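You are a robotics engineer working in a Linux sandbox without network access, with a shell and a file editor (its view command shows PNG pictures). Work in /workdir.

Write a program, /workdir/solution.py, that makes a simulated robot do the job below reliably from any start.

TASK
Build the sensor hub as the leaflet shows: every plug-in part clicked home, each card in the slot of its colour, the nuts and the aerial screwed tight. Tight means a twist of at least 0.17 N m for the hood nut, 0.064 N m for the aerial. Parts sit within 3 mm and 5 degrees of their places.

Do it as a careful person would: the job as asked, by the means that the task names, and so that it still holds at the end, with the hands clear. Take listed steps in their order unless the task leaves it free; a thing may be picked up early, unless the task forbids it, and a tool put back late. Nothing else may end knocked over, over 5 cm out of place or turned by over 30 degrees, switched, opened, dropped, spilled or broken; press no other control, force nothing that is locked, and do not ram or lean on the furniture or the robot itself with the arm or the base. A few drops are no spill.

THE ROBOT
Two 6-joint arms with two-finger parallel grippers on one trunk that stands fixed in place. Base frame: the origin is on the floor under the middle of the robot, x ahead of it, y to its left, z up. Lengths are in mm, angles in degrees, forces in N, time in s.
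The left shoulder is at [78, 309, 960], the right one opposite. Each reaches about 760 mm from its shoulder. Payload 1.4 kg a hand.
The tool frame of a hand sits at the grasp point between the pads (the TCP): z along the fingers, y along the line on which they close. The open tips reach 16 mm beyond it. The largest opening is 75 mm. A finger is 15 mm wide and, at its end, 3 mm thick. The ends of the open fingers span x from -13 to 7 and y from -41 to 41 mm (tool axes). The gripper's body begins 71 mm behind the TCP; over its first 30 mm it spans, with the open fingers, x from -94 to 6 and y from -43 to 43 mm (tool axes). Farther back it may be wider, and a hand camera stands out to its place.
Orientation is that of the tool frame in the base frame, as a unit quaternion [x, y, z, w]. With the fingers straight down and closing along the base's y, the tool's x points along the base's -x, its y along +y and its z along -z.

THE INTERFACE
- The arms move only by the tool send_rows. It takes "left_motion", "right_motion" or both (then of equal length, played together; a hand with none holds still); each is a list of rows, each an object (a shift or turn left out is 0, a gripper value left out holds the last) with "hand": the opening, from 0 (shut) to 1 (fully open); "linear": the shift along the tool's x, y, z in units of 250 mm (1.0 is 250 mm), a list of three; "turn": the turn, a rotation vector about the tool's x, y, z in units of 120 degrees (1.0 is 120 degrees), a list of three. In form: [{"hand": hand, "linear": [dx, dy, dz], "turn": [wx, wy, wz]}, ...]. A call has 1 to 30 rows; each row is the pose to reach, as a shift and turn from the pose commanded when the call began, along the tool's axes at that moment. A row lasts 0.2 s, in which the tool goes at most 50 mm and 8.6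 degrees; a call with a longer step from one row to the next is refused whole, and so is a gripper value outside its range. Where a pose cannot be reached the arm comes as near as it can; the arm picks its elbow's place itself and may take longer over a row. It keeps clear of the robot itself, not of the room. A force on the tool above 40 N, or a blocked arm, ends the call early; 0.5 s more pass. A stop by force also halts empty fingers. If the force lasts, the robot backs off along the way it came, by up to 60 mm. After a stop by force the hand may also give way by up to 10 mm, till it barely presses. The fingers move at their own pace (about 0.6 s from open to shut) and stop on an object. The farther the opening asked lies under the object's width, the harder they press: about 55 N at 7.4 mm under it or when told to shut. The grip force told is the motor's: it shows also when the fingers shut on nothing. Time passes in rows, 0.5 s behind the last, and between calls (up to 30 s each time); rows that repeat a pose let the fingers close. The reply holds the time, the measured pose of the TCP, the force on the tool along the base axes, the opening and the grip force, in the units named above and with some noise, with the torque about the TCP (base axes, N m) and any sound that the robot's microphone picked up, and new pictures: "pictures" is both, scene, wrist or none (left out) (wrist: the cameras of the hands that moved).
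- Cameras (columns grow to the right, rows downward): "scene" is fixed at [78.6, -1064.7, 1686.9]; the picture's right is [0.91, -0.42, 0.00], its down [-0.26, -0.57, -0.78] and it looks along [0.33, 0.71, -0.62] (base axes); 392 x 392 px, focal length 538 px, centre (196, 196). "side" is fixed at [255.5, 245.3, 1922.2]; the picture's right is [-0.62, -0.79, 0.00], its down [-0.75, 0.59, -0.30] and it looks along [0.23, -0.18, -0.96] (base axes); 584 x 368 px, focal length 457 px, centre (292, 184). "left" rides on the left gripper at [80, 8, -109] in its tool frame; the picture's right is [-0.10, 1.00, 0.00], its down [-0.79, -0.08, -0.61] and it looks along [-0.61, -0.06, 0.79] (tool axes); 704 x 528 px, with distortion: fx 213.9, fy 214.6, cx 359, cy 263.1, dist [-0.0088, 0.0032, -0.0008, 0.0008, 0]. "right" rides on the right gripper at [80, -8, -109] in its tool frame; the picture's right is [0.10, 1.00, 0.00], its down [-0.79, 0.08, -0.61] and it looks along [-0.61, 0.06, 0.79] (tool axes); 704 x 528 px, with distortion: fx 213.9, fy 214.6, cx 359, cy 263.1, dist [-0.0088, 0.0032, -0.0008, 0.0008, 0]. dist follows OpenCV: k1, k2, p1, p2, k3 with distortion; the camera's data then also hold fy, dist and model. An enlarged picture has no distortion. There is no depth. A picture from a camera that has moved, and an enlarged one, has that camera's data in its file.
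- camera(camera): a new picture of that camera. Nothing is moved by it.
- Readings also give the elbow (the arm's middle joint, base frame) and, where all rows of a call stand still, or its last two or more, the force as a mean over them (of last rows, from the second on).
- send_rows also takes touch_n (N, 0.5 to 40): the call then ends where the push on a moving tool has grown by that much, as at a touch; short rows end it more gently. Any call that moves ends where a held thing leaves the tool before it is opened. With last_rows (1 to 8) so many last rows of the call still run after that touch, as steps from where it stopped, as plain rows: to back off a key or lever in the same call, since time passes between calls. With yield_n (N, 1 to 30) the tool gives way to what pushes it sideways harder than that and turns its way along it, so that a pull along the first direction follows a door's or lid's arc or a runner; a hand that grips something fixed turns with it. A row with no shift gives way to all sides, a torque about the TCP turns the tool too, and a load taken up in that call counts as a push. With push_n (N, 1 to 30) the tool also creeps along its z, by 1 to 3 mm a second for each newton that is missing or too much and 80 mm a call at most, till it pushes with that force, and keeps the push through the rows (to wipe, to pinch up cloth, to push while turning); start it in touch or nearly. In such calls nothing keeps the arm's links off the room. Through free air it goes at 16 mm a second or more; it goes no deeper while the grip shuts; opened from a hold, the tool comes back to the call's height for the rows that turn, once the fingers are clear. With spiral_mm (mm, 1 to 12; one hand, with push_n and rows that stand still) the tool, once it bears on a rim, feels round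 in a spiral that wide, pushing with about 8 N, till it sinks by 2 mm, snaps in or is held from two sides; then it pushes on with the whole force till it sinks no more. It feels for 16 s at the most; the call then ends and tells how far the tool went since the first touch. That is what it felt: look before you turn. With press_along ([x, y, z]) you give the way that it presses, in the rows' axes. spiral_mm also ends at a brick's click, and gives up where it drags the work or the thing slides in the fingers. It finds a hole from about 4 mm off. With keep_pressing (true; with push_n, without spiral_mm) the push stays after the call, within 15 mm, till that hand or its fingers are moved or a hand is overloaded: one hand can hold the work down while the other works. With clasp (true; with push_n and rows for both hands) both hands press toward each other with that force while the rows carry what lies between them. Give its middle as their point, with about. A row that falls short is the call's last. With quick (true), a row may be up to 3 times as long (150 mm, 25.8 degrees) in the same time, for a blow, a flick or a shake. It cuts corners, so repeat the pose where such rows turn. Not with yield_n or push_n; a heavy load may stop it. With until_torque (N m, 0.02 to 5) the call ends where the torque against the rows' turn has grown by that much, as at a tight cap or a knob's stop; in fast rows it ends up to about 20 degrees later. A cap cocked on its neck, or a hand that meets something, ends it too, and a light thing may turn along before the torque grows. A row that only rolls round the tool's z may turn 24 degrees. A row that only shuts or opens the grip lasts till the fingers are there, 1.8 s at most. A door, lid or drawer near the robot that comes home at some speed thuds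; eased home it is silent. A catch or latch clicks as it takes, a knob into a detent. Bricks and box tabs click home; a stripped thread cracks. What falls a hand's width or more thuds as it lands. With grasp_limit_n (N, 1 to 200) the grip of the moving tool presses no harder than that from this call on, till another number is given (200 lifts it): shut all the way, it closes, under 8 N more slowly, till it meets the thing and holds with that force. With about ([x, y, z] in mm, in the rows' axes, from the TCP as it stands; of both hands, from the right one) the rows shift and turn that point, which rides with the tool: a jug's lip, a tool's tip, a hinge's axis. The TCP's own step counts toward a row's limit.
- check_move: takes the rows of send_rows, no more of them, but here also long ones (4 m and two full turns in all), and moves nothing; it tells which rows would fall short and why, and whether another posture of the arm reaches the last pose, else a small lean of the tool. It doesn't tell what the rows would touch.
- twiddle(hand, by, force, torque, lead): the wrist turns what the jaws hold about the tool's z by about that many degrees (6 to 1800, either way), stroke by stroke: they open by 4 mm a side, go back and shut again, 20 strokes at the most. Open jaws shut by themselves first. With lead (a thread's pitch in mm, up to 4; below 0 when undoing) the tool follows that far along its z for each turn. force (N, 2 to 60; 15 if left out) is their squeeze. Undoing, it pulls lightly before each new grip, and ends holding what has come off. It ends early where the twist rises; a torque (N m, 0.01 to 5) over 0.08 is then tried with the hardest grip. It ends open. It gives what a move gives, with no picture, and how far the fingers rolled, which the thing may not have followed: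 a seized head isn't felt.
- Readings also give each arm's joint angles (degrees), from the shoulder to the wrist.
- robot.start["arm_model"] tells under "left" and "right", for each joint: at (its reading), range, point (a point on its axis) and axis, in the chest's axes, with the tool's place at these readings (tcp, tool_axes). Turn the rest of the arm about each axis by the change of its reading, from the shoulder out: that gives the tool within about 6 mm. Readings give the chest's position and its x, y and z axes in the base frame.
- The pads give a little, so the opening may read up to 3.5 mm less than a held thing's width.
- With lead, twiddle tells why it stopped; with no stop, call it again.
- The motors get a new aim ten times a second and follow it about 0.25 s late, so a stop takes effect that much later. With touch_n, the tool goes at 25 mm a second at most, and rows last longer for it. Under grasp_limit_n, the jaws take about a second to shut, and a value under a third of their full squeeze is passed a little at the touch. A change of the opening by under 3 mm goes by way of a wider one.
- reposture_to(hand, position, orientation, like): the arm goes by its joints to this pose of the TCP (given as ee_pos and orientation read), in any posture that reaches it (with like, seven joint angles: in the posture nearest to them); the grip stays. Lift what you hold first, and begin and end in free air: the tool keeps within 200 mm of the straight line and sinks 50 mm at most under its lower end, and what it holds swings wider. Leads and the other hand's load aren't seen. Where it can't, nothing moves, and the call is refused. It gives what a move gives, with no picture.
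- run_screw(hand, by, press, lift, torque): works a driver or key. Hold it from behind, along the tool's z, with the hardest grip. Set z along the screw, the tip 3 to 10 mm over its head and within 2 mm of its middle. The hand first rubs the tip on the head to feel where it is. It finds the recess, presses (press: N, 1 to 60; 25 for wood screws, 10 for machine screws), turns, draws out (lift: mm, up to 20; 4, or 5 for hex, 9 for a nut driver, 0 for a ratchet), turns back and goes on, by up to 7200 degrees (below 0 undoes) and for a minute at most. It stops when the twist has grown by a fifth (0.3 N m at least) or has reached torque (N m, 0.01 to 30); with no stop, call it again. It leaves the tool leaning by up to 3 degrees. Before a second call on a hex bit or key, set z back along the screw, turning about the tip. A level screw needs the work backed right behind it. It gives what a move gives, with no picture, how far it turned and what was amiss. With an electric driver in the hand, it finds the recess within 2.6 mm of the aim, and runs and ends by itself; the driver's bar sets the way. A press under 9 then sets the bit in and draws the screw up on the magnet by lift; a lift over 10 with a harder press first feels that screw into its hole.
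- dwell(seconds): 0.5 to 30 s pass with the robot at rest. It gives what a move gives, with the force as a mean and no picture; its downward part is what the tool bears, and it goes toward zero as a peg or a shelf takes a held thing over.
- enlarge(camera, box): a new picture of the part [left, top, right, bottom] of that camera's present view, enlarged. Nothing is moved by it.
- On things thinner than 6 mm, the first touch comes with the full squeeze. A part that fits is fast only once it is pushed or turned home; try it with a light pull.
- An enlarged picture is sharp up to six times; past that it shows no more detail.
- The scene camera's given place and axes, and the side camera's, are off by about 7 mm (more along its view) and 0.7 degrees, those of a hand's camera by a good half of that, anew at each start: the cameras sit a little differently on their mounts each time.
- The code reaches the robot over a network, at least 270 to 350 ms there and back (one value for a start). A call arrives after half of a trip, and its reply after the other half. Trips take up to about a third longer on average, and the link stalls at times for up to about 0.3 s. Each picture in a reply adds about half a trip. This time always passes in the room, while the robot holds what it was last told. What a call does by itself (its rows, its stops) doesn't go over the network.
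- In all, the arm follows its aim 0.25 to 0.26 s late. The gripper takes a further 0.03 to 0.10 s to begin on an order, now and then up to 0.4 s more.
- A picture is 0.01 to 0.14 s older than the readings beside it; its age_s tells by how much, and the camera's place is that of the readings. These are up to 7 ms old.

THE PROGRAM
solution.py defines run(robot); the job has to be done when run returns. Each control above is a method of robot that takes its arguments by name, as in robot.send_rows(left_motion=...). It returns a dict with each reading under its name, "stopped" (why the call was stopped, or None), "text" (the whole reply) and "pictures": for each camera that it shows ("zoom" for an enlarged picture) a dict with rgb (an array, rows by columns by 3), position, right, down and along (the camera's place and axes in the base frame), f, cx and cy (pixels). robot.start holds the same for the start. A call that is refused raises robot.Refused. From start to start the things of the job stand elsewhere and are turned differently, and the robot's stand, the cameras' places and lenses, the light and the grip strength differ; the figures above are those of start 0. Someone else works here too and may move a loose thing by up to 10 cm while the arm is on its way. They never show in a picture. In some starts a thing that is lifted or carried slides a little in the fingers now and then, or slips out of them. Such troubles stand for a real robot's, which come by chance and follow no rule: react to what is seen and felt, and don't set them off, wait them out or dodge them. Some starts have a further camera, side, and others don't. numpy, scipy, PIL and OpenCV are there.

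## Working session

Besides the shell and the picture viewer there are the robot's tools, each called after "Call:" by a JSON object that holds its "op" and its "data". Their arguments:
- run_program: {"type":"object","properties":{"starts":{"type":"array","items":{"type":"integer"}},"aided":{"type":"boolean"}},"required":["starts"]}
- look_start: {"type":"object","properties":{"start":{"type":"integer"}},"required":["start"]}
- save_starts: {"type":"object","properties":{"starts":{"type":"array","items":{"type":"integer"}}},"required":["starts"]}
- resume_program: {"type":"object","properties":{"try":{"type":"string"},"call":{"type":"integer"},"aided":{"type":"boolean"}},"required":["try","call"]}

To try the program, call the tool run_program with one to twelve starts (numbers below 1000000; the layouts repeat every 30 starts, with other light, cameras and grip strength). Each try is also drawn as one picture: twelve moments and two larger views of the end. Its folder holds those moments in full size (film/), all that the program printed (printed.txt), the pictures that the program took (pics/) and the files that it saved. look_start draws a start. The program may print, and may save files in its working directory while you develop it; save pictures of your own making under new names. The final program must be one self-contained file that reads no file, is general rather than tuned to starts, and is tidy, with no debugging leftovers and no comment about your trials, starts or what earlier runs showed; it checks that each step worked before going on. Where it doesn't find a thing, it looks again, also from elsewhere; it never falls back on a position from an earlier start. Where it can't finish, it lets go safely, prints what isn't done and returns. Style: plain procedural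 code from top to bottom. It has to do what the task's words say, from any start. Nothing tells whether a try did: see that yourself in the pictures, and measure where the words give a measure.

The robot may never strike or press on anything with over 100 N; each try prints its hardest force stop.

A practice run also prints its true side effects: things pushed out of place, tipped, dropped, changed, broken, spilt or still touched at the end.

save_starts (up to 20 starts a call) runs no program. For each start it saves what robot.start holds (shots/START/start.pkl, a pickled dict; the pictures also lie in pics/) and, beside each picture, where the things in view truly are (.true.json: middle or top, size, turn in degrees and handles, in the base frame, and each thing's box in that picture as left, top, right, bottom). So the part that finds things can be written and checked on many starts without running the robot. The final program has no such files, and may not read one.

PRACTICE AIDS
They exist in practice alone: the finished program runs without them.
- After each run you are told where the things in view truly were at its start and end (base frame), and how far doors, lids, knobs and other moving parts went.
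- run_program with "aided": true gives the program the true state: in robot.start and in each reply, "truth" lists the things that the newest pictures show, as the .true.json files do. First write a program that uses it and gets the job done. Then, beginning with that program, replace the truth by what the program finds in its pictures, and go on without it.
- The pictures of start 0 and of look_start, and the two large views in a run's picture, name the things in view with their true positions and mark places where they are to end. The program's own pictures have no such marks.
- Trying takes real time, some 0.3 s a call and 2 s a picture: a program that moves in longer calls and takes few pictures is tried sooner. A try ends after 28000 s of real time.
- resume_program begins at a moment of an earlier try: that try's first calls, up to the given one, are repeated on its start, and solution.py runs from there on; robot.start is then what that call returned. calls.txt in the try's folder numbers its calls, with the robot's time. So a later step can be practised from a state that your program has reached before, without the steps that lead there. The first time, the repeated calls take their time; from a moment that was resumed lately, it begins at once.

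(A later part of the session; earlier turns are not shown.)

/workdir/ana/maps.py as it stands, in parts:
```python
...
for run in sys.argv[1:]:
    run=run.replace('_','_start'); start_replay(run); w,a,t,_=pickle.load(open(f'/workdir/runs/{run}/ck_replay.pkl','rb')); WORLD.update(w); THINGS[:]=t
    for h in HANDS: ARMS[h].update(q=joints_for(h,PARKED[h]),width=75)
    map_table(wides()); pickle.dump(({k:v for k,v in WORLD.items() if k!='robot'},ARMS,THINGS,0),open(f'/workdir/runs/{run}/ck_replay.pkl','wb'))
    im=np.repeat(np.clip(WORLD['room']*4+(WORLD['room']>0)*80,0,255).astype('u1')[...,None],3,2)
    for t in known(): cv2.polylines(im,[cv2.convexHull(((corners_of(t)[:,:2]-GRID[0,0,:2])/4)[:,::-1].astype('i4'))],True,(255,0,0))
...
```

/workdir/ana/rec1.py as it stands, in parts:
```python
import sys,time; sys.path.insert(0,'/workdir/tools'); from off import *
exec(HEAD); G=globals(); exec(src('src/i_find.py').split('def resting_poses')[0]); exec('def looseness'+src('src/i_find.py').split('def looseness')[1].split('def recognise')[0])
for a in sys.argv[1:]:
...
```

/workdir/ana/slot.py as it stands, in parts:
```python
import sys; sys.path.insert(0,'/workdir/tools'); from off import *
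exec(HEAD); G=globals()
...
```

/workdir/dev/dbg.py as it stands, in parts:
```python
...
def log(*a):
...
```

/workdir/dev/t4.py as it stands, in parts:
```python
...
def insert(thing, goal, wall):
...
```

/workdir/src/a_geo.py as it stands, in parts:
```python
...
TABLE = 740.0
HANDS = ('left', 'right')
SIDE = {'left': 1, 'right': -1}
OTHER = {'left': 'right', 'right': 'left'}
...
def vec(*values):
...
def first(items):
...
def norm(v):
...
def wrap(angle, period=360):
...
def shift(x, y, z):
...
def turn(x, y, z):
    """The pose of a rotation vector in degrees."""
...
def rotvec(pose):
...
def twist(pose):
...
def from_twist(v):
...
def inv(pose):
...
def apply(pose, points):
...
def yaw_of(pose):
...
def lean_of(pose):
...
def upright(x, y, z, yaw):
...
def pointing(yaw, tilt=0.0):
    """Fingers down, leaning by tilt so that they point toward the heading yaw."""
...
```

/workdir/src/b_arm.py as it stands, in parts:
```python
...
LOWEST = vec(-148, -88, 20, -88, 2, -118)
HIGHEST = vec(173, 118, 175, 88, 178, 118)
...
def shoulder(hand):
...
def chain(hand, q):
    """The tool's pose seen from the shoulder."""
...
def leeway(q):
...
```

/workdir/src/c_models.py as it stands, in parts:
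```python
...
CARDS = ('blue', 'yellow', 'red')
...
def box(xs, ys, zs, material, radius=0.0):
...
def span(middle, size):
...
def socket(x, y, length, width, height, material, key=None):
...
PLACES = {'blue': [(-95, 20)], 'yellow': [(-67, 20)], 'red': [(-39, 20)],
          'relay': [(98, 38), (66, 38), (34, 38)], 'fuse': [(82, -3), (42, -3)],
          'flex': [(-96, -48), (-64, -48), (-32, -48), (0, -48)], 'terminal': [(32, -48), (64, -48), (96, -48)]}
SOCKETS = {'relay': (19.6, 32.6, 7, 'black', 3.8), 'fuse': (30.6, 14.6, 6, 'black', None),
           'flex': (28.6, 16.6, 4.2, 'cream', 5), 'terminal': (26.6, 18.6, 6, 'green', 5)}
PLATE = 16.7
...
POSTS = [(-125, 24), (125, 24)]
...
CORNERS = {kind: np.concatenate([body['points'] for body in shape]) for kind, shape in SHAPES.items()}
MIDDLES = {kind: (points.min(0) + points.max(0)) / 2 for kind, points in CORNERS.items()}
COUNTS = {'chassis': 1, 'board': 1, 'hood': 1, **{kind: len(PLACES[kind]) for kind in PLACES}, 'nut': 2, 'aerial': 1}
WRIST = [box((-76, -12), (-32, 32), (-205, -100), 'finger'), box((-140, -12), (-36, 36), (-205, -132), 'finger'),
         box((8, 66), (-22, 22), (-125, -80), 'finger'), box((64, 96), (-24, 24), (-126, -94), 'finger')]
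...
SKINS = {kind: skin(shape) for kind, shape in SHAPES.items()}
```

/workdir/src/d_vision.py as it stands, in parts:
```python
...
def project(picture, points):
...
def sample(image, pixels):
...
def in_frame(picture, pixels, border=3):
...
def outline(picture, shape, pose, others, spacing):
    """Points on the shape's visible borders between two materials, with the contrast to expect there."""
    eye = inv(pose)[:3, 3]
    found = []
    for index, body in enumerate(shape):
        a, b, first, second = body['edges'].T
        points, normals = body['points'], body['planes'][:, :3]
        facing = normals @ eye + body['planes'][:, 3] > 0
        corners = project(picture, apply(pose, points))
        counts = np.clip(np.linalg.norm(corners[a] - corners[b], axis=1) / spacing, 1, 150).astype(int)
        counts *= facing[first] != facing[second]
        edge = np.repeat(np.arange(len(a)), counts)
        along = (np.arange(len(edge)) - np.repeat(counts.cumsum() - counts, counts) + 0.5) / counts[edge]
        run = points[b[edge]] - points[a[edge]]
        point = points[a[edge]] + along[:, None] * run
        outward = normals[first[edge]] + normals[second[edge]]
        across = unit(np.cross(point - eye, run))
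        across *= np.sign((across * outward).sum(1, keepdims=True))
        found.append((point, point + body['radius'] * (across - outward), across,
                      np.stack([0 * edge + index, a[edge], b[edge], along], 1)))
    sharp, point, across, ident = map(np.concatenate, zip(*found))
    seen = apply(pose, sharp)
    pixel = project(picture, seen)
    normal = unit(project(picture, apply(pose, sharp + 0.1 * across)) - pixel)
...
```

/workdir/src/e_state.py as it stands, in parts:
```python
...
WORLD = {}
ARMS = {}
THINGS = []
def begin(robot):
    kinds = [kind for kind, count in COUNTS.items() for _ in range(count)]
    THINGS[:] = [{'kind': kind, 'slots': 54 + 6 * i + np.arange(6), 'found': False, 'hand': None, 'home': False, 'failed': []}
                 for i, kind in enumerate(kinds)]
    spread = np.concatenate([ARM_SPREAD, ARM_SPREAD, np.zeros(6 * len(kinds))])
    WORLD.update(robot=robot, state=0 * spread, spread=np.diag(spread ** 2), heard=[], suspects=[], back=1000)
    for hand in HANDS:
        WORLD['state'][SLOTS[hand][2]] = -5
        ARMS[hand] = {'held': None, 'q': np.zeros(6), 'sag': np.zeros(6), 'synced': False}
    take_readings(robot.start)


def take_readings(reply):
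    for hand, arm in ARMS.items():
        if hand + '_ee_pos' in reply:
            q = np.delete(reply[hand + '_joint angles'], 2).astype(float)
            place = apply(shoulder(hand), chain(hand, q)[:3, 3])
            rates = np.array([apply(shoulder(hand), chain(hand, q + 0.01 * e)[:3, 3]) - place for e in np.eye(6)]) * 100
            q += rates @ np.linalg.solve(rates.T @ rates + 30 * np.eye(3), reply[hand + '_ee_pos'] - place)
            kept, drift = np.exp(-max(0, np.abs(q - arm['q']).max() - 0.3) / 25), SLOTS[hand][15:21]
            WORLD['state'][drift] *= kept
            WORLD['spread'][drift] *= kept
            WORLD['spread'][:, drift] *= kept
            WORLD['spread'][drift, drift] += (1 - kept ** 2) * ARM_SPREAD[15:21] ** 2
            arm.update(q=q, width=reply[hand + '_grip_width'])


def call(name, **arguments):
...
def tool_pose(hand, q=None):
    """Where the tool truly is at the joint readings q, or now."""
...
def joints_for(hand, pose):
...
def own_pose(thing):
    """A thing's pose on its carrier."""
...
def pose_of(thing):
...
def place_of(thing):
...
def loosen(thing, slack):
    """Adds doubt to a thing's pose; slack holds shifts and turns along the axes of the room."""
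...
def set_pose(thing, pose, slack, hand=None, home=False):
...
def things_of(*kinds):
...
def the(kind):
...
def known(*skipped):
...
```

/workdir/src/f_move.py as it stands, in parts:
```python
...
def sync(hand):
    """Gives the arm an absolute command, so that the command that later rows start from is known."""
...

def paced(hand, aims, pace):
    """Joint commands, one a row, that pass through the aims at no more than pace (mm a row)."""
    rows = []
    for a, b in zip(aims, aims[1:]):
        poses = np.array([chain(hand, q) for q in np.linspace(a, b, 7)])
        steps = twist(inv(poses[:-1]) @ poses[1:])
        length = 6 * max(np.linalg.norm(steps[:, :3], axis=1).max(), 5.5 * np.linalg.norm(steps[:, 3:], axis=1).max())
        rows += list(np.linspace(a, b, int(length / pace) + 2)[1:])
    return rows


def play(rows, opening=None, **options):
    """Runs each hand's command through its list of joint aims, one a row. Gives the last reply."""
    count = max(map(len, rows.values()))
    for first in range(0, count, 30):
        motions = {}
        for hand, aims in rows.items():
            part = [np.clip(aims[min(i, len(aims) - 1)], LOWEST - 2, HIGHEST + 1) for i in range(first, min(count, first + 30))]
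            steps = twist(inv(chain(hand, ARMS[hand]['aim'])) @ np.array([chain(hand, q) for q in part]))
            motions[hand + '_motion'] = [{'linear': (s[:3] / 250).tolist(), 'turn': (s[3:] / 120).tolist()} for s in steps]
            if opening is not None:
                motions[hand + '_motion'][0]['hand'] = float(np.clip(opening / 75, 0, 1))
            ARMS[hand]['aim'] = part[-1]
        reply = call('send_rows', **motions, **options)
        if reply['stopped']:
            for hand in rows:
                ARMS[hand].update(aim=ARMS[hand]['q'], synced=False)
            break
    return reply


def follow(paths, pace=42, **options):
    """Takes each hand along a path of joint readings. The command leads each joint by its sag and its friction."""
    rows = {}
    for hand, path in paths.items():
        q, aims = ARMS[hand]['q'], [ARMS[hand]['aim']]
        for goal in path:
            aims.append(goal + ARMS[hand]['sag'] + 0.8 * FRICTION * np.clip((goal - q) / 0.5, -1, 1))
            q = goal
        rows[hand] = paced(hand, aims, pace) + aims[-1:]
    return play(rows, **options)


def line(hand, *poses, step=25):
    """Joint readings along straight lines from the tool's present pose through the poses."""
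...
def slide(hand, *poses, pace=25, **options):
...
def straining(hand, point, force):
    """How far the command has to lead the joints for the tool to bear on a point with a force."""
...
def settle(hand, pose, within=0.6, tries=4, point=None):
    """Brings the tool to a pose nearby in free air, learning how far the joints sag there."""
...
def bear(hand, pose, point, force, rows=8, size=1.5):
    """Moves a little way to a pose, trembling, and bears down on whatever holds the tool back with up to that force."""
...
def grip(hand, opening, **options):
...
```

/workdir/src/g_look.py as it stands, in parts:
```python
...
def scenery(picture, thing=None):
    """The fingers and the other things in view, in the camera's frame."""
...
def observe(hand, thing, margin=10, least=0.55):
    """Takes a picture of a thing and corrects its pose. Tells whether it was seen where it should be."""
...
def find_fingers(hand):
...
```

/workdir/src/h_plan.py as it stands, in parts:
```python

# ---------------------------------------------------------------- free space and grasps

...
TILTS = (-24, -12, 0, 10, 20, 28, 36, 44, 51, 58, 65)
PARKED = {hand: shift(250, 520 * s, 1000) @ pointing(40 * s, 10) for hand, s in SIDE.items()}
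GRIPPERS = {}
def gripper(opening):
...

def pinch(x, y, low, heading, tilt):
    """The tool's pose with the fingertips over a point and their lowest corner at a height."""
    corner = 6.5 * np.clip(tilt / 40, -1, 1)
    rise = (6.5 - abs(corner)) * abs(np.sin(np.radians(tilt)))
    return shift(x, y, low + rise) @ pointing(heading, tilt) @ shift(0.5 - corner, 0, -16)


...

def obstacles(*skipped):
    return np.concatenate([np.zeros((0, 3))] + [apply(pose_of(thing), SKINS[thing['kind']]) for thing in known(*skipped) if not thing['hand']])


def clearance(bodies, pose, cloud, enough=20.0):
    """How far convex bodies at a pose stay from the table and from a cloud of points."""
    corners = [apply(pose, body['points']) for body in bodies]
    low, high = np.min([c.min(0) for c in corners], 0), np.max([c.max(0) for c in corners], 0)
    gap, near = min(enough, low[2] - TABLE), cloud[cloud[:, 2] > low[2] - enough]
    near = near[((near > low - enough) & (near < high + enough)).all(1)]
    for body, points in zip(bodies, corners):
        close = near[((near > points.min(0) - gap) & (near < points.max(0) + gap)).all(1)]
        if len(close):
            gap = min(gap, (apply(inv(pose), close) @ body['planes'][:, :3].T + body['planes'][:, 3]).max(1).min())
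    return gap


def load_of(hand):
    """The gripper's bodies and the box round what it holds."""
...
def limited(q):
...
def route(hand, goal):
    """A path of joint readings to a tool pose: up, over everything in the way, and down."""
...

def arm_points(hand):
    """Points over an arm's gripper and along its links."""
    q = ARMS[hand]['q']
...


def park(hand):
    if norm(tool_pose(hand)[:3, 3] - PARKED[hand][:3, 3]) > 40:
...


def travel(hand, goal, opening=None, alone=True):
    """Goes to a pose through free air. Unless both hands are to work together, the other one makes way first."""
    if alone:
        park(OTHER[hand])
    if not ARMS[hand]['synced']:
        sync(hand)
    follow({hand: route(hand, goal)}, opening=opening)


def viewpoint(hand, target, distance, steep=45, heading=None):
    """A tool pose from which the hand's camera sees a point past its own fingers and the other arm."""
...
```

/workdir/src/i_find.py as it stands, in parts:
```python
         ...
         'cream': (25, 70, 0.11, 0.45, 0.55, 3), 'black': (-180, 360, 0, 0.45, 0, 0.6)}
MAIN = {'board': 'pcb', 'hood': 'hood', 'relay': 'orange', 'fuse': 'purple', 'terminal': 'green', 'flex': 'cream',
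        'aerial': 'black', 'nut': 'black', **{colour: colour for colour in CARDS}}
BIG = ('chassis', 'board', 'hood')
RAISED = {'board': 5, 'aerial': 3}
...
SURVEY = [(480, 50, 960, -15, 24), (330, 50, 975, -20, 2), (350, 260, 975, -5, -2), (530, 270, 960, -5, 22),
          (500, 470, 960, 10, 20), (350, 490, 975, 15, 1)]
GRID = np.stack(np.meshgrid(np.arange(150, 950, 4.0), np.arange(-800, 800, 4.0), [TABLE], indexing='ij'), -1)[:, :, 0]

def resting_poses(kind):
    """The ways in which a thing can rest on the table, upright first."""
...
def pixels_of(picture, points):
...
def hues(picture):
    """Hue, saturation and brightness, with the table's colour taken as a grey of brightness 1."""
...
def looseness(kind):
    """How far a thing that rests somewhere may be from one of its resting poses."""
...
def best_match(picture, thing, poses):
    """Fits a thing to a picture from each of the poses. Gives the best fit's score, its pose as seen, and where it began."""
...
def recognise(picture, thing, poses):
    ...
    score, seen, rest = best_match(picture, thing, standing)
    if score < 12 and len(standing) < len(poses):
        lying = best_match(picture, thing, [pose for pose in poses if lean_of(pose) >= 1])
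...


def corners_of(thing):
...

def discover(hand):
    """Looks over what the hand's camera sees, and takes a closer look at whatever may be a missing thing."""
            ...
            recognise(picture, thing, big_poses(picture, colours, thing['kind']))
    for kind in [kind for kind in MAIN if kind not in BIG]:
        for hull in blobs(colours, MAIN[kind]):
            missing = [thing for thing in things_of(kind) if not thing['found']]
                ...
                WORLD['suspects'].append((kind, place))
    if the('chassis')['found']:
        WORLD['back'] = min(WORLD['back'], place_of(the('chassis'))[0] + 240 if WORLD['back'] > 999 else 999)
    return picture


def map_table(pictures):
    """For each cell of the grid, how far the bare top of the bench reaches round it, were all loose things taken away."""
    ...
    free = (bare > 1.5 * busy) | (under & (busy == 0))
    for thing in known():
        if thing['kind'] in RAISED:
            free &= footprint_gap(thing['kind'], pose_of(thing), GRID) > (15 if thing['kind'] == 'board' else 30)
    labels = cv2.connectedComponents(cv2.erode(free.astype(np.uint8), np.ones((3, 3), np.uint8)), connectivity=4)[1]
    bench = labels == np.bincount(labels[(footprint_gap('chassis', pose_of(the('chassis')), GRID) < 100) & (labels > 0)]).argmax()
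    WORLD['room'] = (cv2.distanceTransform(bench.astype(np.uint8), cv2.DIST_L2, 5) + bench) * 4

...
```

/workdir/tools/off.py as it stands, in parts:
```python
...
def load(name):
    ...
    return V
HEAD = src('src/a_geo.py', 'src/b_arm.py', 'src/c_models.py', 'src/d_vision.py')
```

View /workdir/v/a.png

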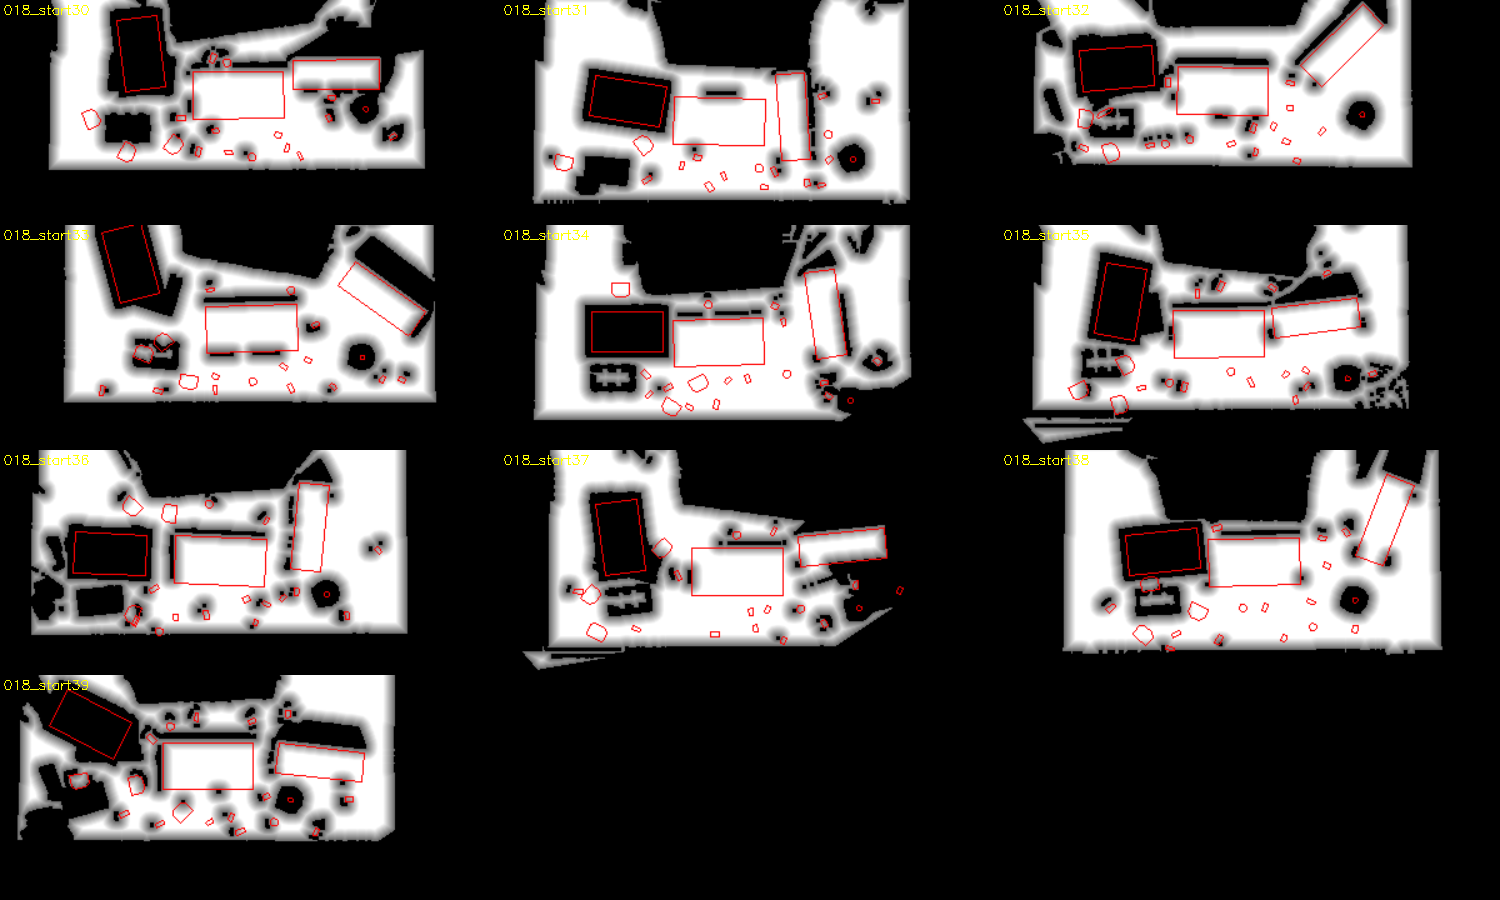

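```bash
cd /workdir && cat dev/t1.py dev/t3.py; grep -n -A14 "INSERT fuse" runs/017_start16/log.txt | cut -c1-210 | head -5; grep -n "press\|INSERT\|heard\|borne" runs/017_start16/log.txt | cut -c1-190 | head -64
```

```text
def feasible(hand, pose, margin=3):
    return min(leeway(joints_for(hand, pose)), leeway(joints_for(hand, shift(0, 0, 30) @ pose))) > margin
def best_grasp(thing, goals, hands=HANDS, cloud=None):
    cloud = obstacles(thing); opts = []
    for hand in hands:
        for g in grasps_for(thing['kind']):
            for goal in goals:
                a, b = pose_of(thing) @ g['pose'], goal @ g['pose']
                if feasible(hand, a) and feasible(hand, b): opts.append((g['cost'], hand, g, goal))
    for c, hand, g, goal in sorted(opts, key=lambda o: o[0]):
        if clearance(gripper(g['width'] + 10), pose_of(thing) @ g['pose'], cloud) > 1.5 and clearance(gripper(g['width'] + 3), goal @ g['pose'], cloud) > .8: return hand, g, goal
def report(hand, thing, goal, txt):
    log(txt, 'off', twist(inv(goal) @ pose_of(thing)), 'F', force(hand), 'lag', ARMS[hand]['aim'] - ARMS[hand]['q'], 'w', ARMS[hand]['width'])
def pick(hand, thing, g):
    at = lambda h: shift(0, 0, h) @ pose_of(thing) @ g['pose']
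    travel(hand, at(60), min(75, g['width'] + 14)); observe(hand, thing)
    settle(hand, at(22), 2, 2); observe(hand, thing)
    log('settle', settle(hand, at(0), 1), twist(inv(at(0)) @ tool_pose(hand)))
    grip(hand, 0); log('width', ARMS[hand]['width'], 'of', g['width'])
    set_pose(thing, pose_of(thing), (1, 1, 1, 1.5, 1.5, 1.5), hand); ARMS[hand]['held'] = thing
    slide(hand, shift(0, 0, 45) @ tool_pose(hand)); observe(hand, thing)
    log('in hand vs plan', twist(g['pose'] @ own_pose(thing)))
def release(hand, thing, opening):
    set_pose(thing, pose_of(thing), (1, 1, 1, 1, 1, 1)); ARMS[hand]['held'] = None; grip(hand, opening); ARMS[hand]['sag'] = np.zeros(6)
def calibrate():
    for hand in HANDS: sync(hand)
    for hand, s in SIDE.items():
        grip(hand, 30); find_fingers(hand)
        for x, y, z, yaw, tilt in [(400, 250, 960, -15, 10), (380, 80, 930, 20, 0), (420, 300, 900, -50, 25)]:
            travel(hand, shift(x, y * s, z) @ pointing(yaw * s, tilt))
            observe(hand, things_of('chassis')[0]); observe(hand, things_of('board' if s > 0 else 'hood')[0])
        grip(hand, 75); find_fingers(hand)
        log(hand, WORLD['state'][SLOTS[hand]])
def main(robot):
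    begin(robot); from_truth(robot); calibrate(); checkpoint('cal')
    board, chassis = things_of('board')[0], things_of('chassis')[0]
    goal = lambda h=0: pose_of(chassis) @ shift(0, 0, PLATE + 10.6 + h)
    hand, g, _ = best_grasp(board, [goal()]); log(hand, g['width'], g['cost']); eye = OTHER[hand]
    pick(hand, board, g); checkpoint('held')
    tool = lambda h: goal(h) @ inv(own_pose(board))
    travel(hand, tool(90)); log(settle(hand, tool(85), 2), ARMS[hand]['sag'])
    travel(eye, viewpoint(eye, apply(goal(), vec(60 * SIDE[hand], 0, 10)), 260, 55), alone=False)
    def look():
        loosen(board, (.1, .1, .1, .2, .2, .2))
        for h in (hand, eye):
            p = snap(h, apply(pose_of(chassis), CORNERS['chassis']), 10); register(p, board); register(p, chassis)
    for h in (45, 13, 12):
        look(); report(hand, board, goal(), 'seen')
        log('settle', settle(hand, tool(h), .6 if h < 20 else 1.5)); report(hand, board, goal(), f'at {h}')
    checkpoint('over')
    bear(hand, tool(0), goal()[:3, 3], 3); report(hand, board, goal(), 'borne'); look(); report(hand, board, goal(), 'seen')
    wiggle(hand, [ARMS[hand]['q'] + ARMS[hand]['sag'] * .3], 1)
    release(hand, board, g['width'] + 14)
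    slide(hand, shift(0, 0, 60) @ tool_pose(hand)); look(); report(hand, board, goal(), 'free')
    checkpoint('board')
108:[132] INSERT fuse left 26 0.1111111111111111
109-[135]    see p135 l fuse ok sh 0.85 chi 33 srch 51 d [ 0.6  1.  -0.9  2.1  0.1 -0.1] sd [0.1 0.1 0.3 0.2 0.2 0.2] 0.1s
110-[137]    see p137 l fuse ok sh 0.75 chi 41 srch 38 d [ 0.3  2.1 -0.4  2.1  0.5  0.7] sd [0.  0.1 0.2 0.3 0.2 0.2] 0.1s
111-[138] settle True [-0.22  0.05  0.04 -0.06 -0.32 -0.07]
112-[139] width 24.8 of 26
41:[59] borne off [ 1.16  1.32  5.8   0.36 -0.42 -0.01] F [ 0.8 -1.3  4.1] lag [ 0.05  0.83  0.37 -0.41 -0.04 -0.03] w 39.6
48:[64] INSERT relay left 28 1.44
66:[89] borne off [ 1.51  1.07  4.66  0.23 -0.27  0.19] F [-3.7  2.3  3.3] lag [-0.04  0.82  0.39  0.69  0.81 -0.11] w 27.0
67:[90] press 4 off [ 0.66  1.6   4.42  0.25 -0.18  0.31] F [-0.45  0.6   4.29] lag [ 0.04  1.57  0.79  1.12  1.33 -0.14] w 27.0
68:[91] press 7 off [0.4  1.55 3.54 0.37 0.03 0.27] F [-0.27 -0.16  6.01] lag [-0.02  2.65  1.44  1.79  2.04 -0.07] w 27.0
69:[92] press 10 off [-0.72  1.8   1.85  0.38  0.11  0.39] F [ 0.63 -0.7   8.3 ] lag [ 0.06  3.73  1.82  2.74  2.85 -0.08] w 27.0
70:[93] press 14 off [-1.25  1.58 -0.66  0.41  0.21  0.42] F [-0.84  0.54 13.13] lag [ 0.06  5.09  2.4   4.05  4.01 -0.11] w 27.0
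71:[94]    > send_rows None heard: snap
72:[94] press 18 off [-1.42  1.22 -4.44  0.34  0.39  0.42] F [-1.38  0.53 16.83] lag [ 0.02  6.18  3.25  5.24  5.12 -0.12] w 27.0
73:[95] press 23 off [-2.85 -0.45 -6.59  0.01  0.71  0.53] F [-1.8   1.48 22.27] lag [ 0.02  8.01  4.08  6.25  6.52 -0.23] w 27.0
74:[96] press 28 off [ -4.81  -2.43 -10.54  -0.48   1.15   0.66] F [-1.63  1.15 25.42] lag [ 0.03  9.61  4.97  7.28  7.96 -0.24] w 27.0
78:[100] INSERT relay left 28 0.4444444444444444
96:[121] borne off [ 3.66  0.94  3.94  0.56 -0.7  -0.25] F [ 4.7 -1.5  4.4] lag [-0.17  0.83  0.29  0.6   0.39  0.05] w 27.4
97:[122] press 4 off [ 2.81  0.97  3.2   0.4  -0.58 -0.17] F [-2.34  1.15  2.58] lag [-0.08  1.42  0.81  0.61  0.62  0.03] w 27.4
98:[123] press 7 off [ 1.97  1.44  2.61  0.44 -0.5  -0.07] F [ 1.7  -0.89  6.41] lag [-0.01  2.51  1.29  0.95  0.91  0.  ] w 27.4
99:[124] press 10 off [ 2.03  0.76  0.48  0.29 -0.25 -0.14] F [-1.59  0.54  8.79] lag [-0.1   3.2   2.2   1.01  1.21 -0.02] w 27.4
100:[125]    > send_rows None heard: snap
101:[125] press 14 off [ 1.56  0.88 -3.93  0.2  -0.05 -0.11] F [-0.97 -0.04 11.71] lag [-0.09  4.15  2.98  1.63  1.55 -0.04] w 27.4
102:[126] press 18 off [ 0.7   0.68 -5.2   0.22  0.06 -0.07] F [-1.49  0.3  15.4 ] lag [-0.07  5.66  3.36  2.2   1.93 -0.08] w 27.4
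103:[127] press 23 off [ 0.28  0.28 -6.48  0.19  0.2  -0.07] F [-1.81  0.49 21.03] lag [-0.1   7.41  4.2   2.72  2.47 -0.1 ] w 27.4
104:[128] press 28 off [-1.44 -0.97 -8.32 -0.27  0.59 -0.01] F [-3.64  1.17 25.06] lag [-0.04  8.87  5.52  2.55  3.03 -0.1 ] w 27.4
108:[132] INSERT fuse left 26 0.1111111111111111
126:[156] borne off [ 0.06  1.31  1.75  0.4  -0.11  0.29] F [-0.7  0.4  0.3] lag [ 0.02  0.68  0.27  0.16  0.07 -0.11] w 24.8
127:[157] press 4 off [-0.36  1.27  0.23  0.32  0.09  0.29] F [ 0.6  -0.34  2.99] lag [ 0.01  1.    1.04 -0.13  0.21 -0.11] w 24.8
128:[158] press 7 off [-0.53  1.33 -0.5   0.19  0.23  0.3 ] F [-0.29  0.21  5.62] lag [ 0.02  1.56  2.35 -0.75  0.57 -0.12] w 24.8
129:[159] press 10 off [-0.94  1.11 -0.94  0.37  0.19  0.29] F [ 1.46 -0.88 10.09] lag [ 0.    3.27  1.45  0.03  0.84 -0.12] w 24.8
130:[160] press 14 off [-1.57  1.45 -1.76  0.24  0.3   0.37] F [ 2.61 -1.75 12.97] lag [ 0.08  4.31  2.66 -0.41  1.32 -0.14] w 24.8
131:[161] press 18 off [-2.23  1.68 -2.51  0.2   0.5   0.3 ] F [ 0.7  -0.84 15.81] lag [ 0.1   5.42  3.76 -0.86  1.77 -0.05] w 24.8
132:[162] press 23 off [-1.6   0.52 -3.55  0.27  0.53  0.25] F [-0.76  0.2  20.57] lag [-0.06  7.42  3.89 -0.58  2.34 -0.16] w 24.8
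133:[163] press 28 off [-3.34 -0.68 -5.85  0.01  0.92  0.26] F [ 0.39 -0.71 25.14] lag [-0.06  9.06  4.43 -0.75  2.63 -0.16] w 24.8
137:[167] INSERT fuse left 10 0.0
155:[188] borne off [ 2.91 -0.66 -0.89  0.09 -0.45 -0.15] F [ 1.7 -1.5 -0.1] lag [-0.19  0.14  0.81 -0.03 -0.12  0.08] w 8.9
156:[189] press 4 off [ 2.25 -0.41 -1.57 -0.02 -0.48 -0.03] F [-0.39  0.04  2.68] lag [-0.08  0.75  1.05 -0.22 -0.43  0.07] w 8.9
157:[190] press 7 off [ 2.35 -0.67 -2.11 -0.06 -0.59 -0.02] F [ 0.15 -0.27  5.81] lag [-0.08  1.9   1.09 -0.27 -0.88  0.05] w 8.9
158:[191] press 10 off [ 2.33 -0.66 -2.7  -0.11 -0.53 -0.13] F [-0.12  0.06  7.21] lag [-0.08  2.7   1.75 -0.72 -1.45  0.13] w 8.9
159:[192] press 14 off [ 2.34 -0.99 -3.41 -0.16 -0.62 -0.01] F [ 3.01 -1.74 11.96] lag [-0.07  4.15  1.96 -0.91 -2.11  0.  ] w 8.9
160:[193] press 18 off [ 2.27 -1.33 -4.26 -0.23 -0.55 -0.03] F [ 1.58 -0.57 15.64] lag [-0.09  5.36  2.57 -1.36 -2.86 -0.03] w 8.9
161:[194] press 23 off [ 1.72 -1.27 -5.11 -0.42 -0.51 -0.04] F [-1.96  1.3  19.08] lag [-0.01  6.76  3.6  -2.15 -3.72  0.02] w 8.9
162:[195] press 28 off [ 1.5  -2.17 -6.34 -0.68 -0.23 -0.1 ] F [ 0.47  0.01 23.62] lag [-0.07  7.84  5.15 -3.37 -4.57 -0.03] w 8.9
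167:[199] INSERT flex left 24 0.1111111111111111
185:[222] borne off [-0.24 -0.04  1.8  -0.06  0.07  0.17] F [ 0.1 -0.6  2.4] lag [ 0.01  0.36  0.7  -0.7   0.02  0.09] w 23.0
186:[223] press 4 off [-0.35 -0.09  1.61 -0.09 -0.04  0.23] F [ 0.9  -0.13  4.11] lag [ 0.08  0.87  0.89 -0.63  0.19  0.1 ] w 23.0
187:[224] press 7 off [-0.33 -0.32  1.42 -0.07  0.07  0.16] F [ 0.66 -0.06  6.99] lag [ 0.01  1.59  1.3  -0.67  0.2   0.11] w 23.0
188:[225] press 10 off [-0.31 -0.69  1.1  -0.13  0.1   0.14] F [0.96 0.17 9.85] lag [-0.01  2.28  1.69 -0.71  0.3   0.12] w 23.0
189:[226] press 14 off [-0.69 -0.81  0.49 -0.11  0.19  0.15] F [ 0.82 -0.22 13.73] lag [-0.01  3.21  2.18 -0.67  0.33  0.13] w 23.0
190:[227] press 18 off [-0.59 -0.97  0.33 -0.12  0.23  0.1 ] F [-0.16  0.87 17.  ] lag [-0.05  4.16  2.74 -0.71  0.43  0.15] w 23.0
191:[228] press 23 off [-1.08 -0.93 -0.22 -0.19  0.27  0.08] F [ 0.63  0.71 21.46] lag [ 0.02  5.29  3.45 -0.76  0.58  0.27] w 23.0
192:[229] press 28 off [-2.71 -3.2  -1.77 -0.5   0.56  0.09] F [ 0.07  0.5  25.59] lag [ 0.03  6.47  3.78 -0.84  0.71  0.28] w 23.0
196:[233] INSERT flex left 24 0.0
214:[255] borne off [ 0.05  0.19  1.14 -0.01  0.05  0.15] F [ 1.4 -0.7  2.1] lag [ 0.04  0.27  0.63 -0.64  0.16 -0.04] w 22.9
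215:[256] press 4 off [-0.09  0.07  0.69 -0.02  0.16  0.23] F [-0.76  0.63  2.96] lag [ 0.02  0.72  0.89 -0.86  0.3  -0.14] w 22.9
216:[257] press 7 off [-0.3   0.19  0.29 -0.01  0.16  0.25] F [0.55 0.15 5.7 ] lag [ 0.05  1.45  1.24 -1.11  0.63 -0.12] w 22.9
217:[258] press 10 off [-0.64 -0.01 -0.05  0.    0.27  0.24] F [0.63 0.13 8.47] lag [ 0.04  2.22  1.55 -1.41  0.9  -0.11] w 22.9
218:[259] press 14 off [-0.82  0.19 -0.56  0.01  0.28  0.27] F [ 1.51 -0.25 12.56] lag [ 0.08  3.18  2.05 -1.77  1.35 -0.08] w 22.9
219:[260] press 18 off [-0.77 -0.14 -0.88  0.02  0.4   0.18] F [-0.64  1.03 14.87] lag [ 0.    4.17  2.54 -2.21  1.73 -0.06] w 22.9
220:[261] press 23 off [-1.2  -0.22 -1.56 -0.02  0.4   0.14] F [ 1.34 -0.09 20.7 ] lag [ 0.06  5.39  3.1  -2.66  2.26  0.07] w 22.9
221:[262]    > send_rows None heard: snap
222:[262] press 28 off [-1.11 -0.63 -2.08 -0.19  0.53  0.08] F [ 0.26  0.34 25.  ] lag [ 0.02  6.48  3.93 -3.41  2.87  0.1 ] w 22.9
223:[263]    > send_rows None heard: pop
```

```bash
cd /workdir && export OMP_NUM_THREADS=1 OPENBLAS_NUM_THREADS=1; cat > /tmp/e.py <<'E'
import sys; sys.path.insert(0,'/workdir/tools'); from ed import *
f='src/h_plan.py'
cut(f,"# ---------------------------------------------------------------- free space and grasps","PARKED =","# ---------------------------------------------------------------- ways through free space\n\n")
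cut(f,"def pinch","def obstacles","")
cut(f,"def clearance","    near = near[((near",'''def clearance(bodies, pose, cloud, enough=20.0):
    """How far convex bodies at a pose stay from a cloud of points and from the table, which the fingertips may touch."""
    corners = [apply(pose, body['points']) for body in bodies]
    low, high = np.min([c.min(0) for c in corners], 0), np.max([c.max(0) for c in corners], 0)
    gap = min(enough, *(c[:, 2].min() - TABLE + 3 * (body['points'][0, 2] > 0) for c, body in zip(corners, bodies)))
    near = cloud[cloud[:, 2] > low[2] - enough]
''')
cut(f,"def arm_points","def park",'''def edge_points(bodies):
    return np.concatenate([np.linspace(body['points'][a], body['points'][b], 7) for body in bodies for a, b, _, _ in body['edges']])


def arm_points(hand, q=None):
    """Points over an arm's gripper and along its links, now or at the joint readings q."""
    q = ARMS[hand]['q'] if q is None else q
    elbow = apply(shoulder(hand) @ turn(0, 0, -SIDE[hand] * q[0]) @ shift(20, 0, 0) @ turn(0, q[1], 0), vec(0, 0, 264))
    links = np.linspace(elbow, apply(tool_pose(hand, q), vec(-80, 0, -166)), 12)
    links = (links[:, None] + 35 * np.vstack([np.eye(3), -np.eye(3)])).reshape(-1, 3)
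    return np.concatenate([links, apply(tool_pose(hand, q), edge_points(load_of(hand)))])


''')
sub(f,"    follow({hand: route(hand, goal)}, opening=opening)\n","    return not follow({hand: route(hand, goal)}, opening=opening)['stopped']\n")
sub(f,"    if not ARMS[hand]['synced']:\n        sync(hand)\n","")
f='src/f_move.py'
sub(f,"        q, aims = ARMS[hand]['q'], [ARMS[hand]['aim']]","        q, aims = ARMS[hand]['q'], [aim_of(hand)]")
sub(f,"def paced",'''def aim_of(hand):
    if not ARMS[hand]['synced']:
        sync(hand)
    return ARMS[hand]['aim']


def paced''')
sub(f,"    count = max(map(len, rows.values()))\n    for first in range(0, count, 30):","    rows = {hand: paced(hand, [aim_of(hand), *aims], 47) for hand, aims in rows.items()}\n    count = max(map(len, rows.values()))\n    for begun in range(0, count, 30):")
sub(f,"range(first, min(count, first + 30))","range(begun, min(count, begun + 30))")
sub('src/d_vision.py',"a, b, first, second = body['edges'].T","a, b, one, other = body['edges'].T")
sub('src/d_vision.py',"facing[first] != facing[second]","facing[one] != facing[other]")
sub('src/d_vision.py',"normals[first[edge]] + normals[second[edge]]","normals[one[edge]] + normals[other[edge]]")

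f='src/i_find.py'
cut(f,"def map_table",None,'''def confirm(hand, thing):
    """Takes a close look at a loose thing, to see that it is still there and which way round. Else it counts as lost."""
    picture, pose, middle = snap(hand, corners_of(thing), 18), pose_of(thing), shift(*MIDDLES[thing['kind']])
    score, seen, _ = best_match(picture, thing, [pose])
    if thing['kind'] not in SYMMETRY:
        rival, turned, other = best_match(picture, thing, [pose @ middle @ turn(0, 0, 180) @ inv(middle)])
        if rival > max(1.05 * score + 2, 8):
            set_pose(thing, other, looseness(thing['kind']))
            score, seen = rival, turned
    if score > 5 and not register(picture, thing, 0.55, 25, seen):
        loosen(thing, looseness(thing['kind']))
        score *= register(picture, thing, 0.55, 40, seen)
    if score <= 5:
        lose(thing)
    return thing['found']


def lose(thing):
    WORLD['suspects'].append((thing['kind'], place_of(thing)))
    if thing['hand']:
        ARMS[thing['hand']].update(held=None, sag=np.zeros(6))
    thing.update(found=False, hand=None, home=False)


def survey(done, views=SURVEY):
    """Looks over the bench from one place after another, until done() holds. Gives the pictures."""
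    pictures = []
    for hand, side in SIDE.items():
        for number, (x, y, z, yaw, tilt) in enumerate(views):
            if ARMS[hand]['held'] is None and not done():
                travel(hand, shift(x, side * y, z) @ pointing(side * yaw, tilt), 25 if number == 2 else 75)
                if number in (1, 2):
                    find_fingers(hand)
                pictures.append(discover(hand))
    return pictures


def look_round(kinds, done):
    """Looks from two sides at the places where things of these kinds were last seen or may have been glimpsed."""
    suspects, visited = [place for kind, place in WORLD['suspects'][::-1] if kind in kinds], []
    WORLD['suspects'] = [suspect for suspect in WORLD['suspects'] if suspect[0] not in kinds]
    for place in suspects:
        if len(visited) < 4 and all(norm((place - other)[:2]) > 60 for other in visited):
            visited.append(place)
            hand = 'left' if place[1] > 0 else 'right'
            outward = np.degrees(np.arctan2(*(place - shoulder(hand)[:3, 3])[1::-1]))
            for aside in (-35, 35):
                pose = None if done() or ARMS[hand]['held'] else viewpoint(hand, vec(*place[:2], TABLE), 290, 25, outward + aside)
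                if pose is not None:
                    travel(hand, pose, 75)
                    discover(hand)


def search(kind):
    """Looks for a loose thing of a kind, from more and more places. Tells whether one is known then."""
    def done():
        return any(thing['found'] and not thing['home'] for thing in things_of(kind))
    for views in ([], SURVEY, SECOND_SURVEY):
        survey(done, views)
        look_round([kind], done)
    return done()


# ---------------------------------------------------------------- room on the bench

def cells_of(points):
    cells = np.rint((points[..., :2] - GRID[0, 0, :2]) / 4).astype(int)
    return np.clip(cells[..., 0], 0, GRID.shape[0] - 1), np.clip(cells[..., 1], 0, GRID.shape[1] - 1)


def footprints(outlines):
    """The cells of the grid that lie under any of some sets of points."""
    mask = np.zeros(GRID.shape[:2], np.uint8)
    for points in outlines:
        cv2.fillConvexPoly(mask, cv2.convexHull(np.stack(cells_of(points)[::-1], 1).astype(np.int32)), 1)
    return mask > 0


def distance_from(mask):
    return 4 * cv2.distanceTransform((~mask).astype(np.uint8), cv2.DIST_L2, 5)


def map_table(pictures):
    """Finds the cells of the grid where the bench would be bare, were all parts taken away."""
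    bare, busy = np.zeros((2,) + GRID.shape[:2])
    for picture in pictures:
        colours, pixels = hues(picture), pixels_of(picture, GRID)
        light = cv2.GaussianBlur(np.log(colours[..., 2] + 0.05), (0, 0), 0.8)
        edges = cv2.morphologyEx(light, cv2.MORPH_GRADIENT, np.ones((3, 3), np.uint8))
        odd = cv2.dilate(((edges > 0.09) | (colours[..., 1] > 0.15) | (colours[..., 2] < 0.5)).astype(np.uint8), np.ones((3, 3), np.uint8))
        hidden = np.zeros(odd.shape, np.uint8)
        for shape, pose in scenery(picture):
            for body in shape:
                corners = apply(pose, body['points'])
                if corners[:, 2].min() > 5:
                    cv2.fillConvexPoly(hidden, cv2.convexHull(project(picture, corners).astype(np.int32)), 1)
        seen = in_frame(picture, pixels) & (sample(cv2.dilate(hidden, np.ones((19, 19), np.uint8)), pixels) == 0)
        bare += seen & (sample(odd, pixels) == 0)
        busy += seen & (sample(odd, pixels) > 0)
    parts = distance_from(footprints(corners_of(thing) for thing in known() if thing['kind'] not in RAISED))
    hub = distance_from(footprints(corners_of(thing) for thing in known() if thing['kind'] in ('chassis', 'hood')))
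    free = (bare > 1.5 * busy) | ((parts < 35) & (busy == 0)) | (hub < 10)
    _, labels, sizes, _ = cv2.connectedComponentsWithStats((~free).astype(np.uint8))
    free |= (sizes[labels, cv2.CC_STAT_AREA] < 70) & (parts < 45)
    for thing in known():
        if thing['kind'] in RAISED:
            free &= distance_from(footprints([corners_of(thing)])) > (12 if thing['kind'] == 'board' else 28)
    labels = cv2.connectedComponents((distance_from(~free) > 6).astype(np.uint8), connectivity=4)[1]
    WORLD['bench'] = distance_from(labels == np.bincount(labels[(hub < 100) & (labels > 0)]).argmax()) < 6
''')
sub(f,"GRID = np.stack","SECOND_SURVEY = [(430, -40, 980, -50, 15), (300, 130, 960, 30, -10), (330, 400, 960, -40, -5), (560, 130, 920, 10, 35),\n                 (580, 380, 920, -25, 35), (330, 600, 960, -10, 0)]\nGRID = np.stack")
sub(f,"    if score < 12 and len(standing) < len(poses):","    if score < 12 and len(standing) < len(poses) and 'bench' in WORLD:")
sub(f,"    for kind in [kind for kind in MAIN if kind not in BIG]:\n","""    for thing in known():
        if thing['kind'] not in BIG and not thing['home'] and not thing['hand'] and shows_bare(picture, colours, thing):
            lose(thing)
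    for kind in [kind for kind in MAIN if kind not in BIG]:
""")
sub(f,"def discover",'''def shows_bare(picture, colours, thing):
    """Whether a picture shows nothing but bare table where a thing should be."""
    pixels = pixels_of(picture, place_of(thing) + 7 * np.array(list(itertools.product((-1, 0, 1), repeat=3))))
    _, saturation, brightness = sample(colours, pixels[None])[0].T
    return (in_frame(picture, pixels) & (saturation < 0.08) & (np.abs(brightness - 1) < 0.25)).all()


def discover''')
sub(f,"""    if the('chassis')['found']:
        WORLD['back'] = min(WORLD['back'], place_of(the('chassis'))[0] + 240 if WORLD['back'] > 999 else 999)
""","""    if the('chassis')['found'] and np.isinf(WORLD['back']):
        WORLD['back'] = place_of(the('chassis'))[0] + 240
""")
sub('src/e_state.py',"back=1000)","back=np.inf, kept=[])")
sub('src/c_models.py',"WRIST = [","SYMMETRY = {'fuse': 180, 'nut': 20, 'aerial': 20}\nWRIST = [")
E
python3 /tmp/e.py
cat > src/j_grasps.py <<'E'


# ---------------------------------------------------------------- choosing grasps

# The block that the fingers pinch: its middle, length and width, its foot and top, and how low the fingertips go on it.
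HOLDS = {'relay': (0, 0, 15, 28, 0, 27, 13), 'fuse': (0, 0, 26, 10, 0, 18, 10), 'flex': (0, 0, 24, 12, 0, 12, 6.8),
         'terminal': (0, 0, 22, 14, 0, 18, 10), 'board': (-3, 8, 22, 39, 0, 24.4, 6), 'hood': (0, 0, 53, 15.5, 65.5, 80.5, 68),
         'nut': (0, 0, 24, 24, 0, 11.5, 3), 'aerial': (0, 0, 15, 15, 0, 28, 7), **{colour: (0, 0, 12, 32, 34, 44, 35) for colour in CARDS}}
TILTS = (-35, -24, -12, 0, 10, 20, 28, 36, 44, 51, 56, 61, 67)
SCREWED = ('nut', 'aerial')
STAGING = 3.0
# The leaflet's steps: the kind of part, the thing it goes on, and its place on that thing.
JOBS = [{'kind': kind, 'base': base, 'pose': shift(*place), 'done': False} for kind, base, place in [
    ('board', 'chassis', (0, 0, PLATE + 10.6)),
    *[(kind, 'board', (x, y, 0)) for kind in CARDS + ('relay', 'fuse') for x, y in PLACES[kind]],
    ('hood', 'chassis', (0, 24, PLATE)),
    *[('nut', 'hood', (x, 0, 65.5)) for x, _ in POSTS],
    *[(kind, 'board', (x, y, 0)) for kind in ('flex', 'terminal') for x, y in PLACES[kind]],
    ('aerial', 'hood', (75, 0, 68))]]


def on_chassis(job):
    """The drawn place of a job's part on the chassis."""
    return job['pose'] if job['base'] == 'chassis' else on_chassis(next(base for base in JOBS if base['kind'] == job['base'])) @ job['pose']


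def pinch(x, y, low, heading, tilt):
    """The tool's pose with the fingertips over a point and their lowest corner at a height."""
    corner = 6.5 * np.clip(tilt / 40, -1, 1)
    rise = (6.5 - abs(corner)) * abs(np.sin(np.radians(tilt)))
    return shift(x, y, low + rise) @ pointing(heading, tilt) @ shift(0.5 - corner, 0, -16)


def grasp(use, pose, width, tilt, cost=0.0, family=None):
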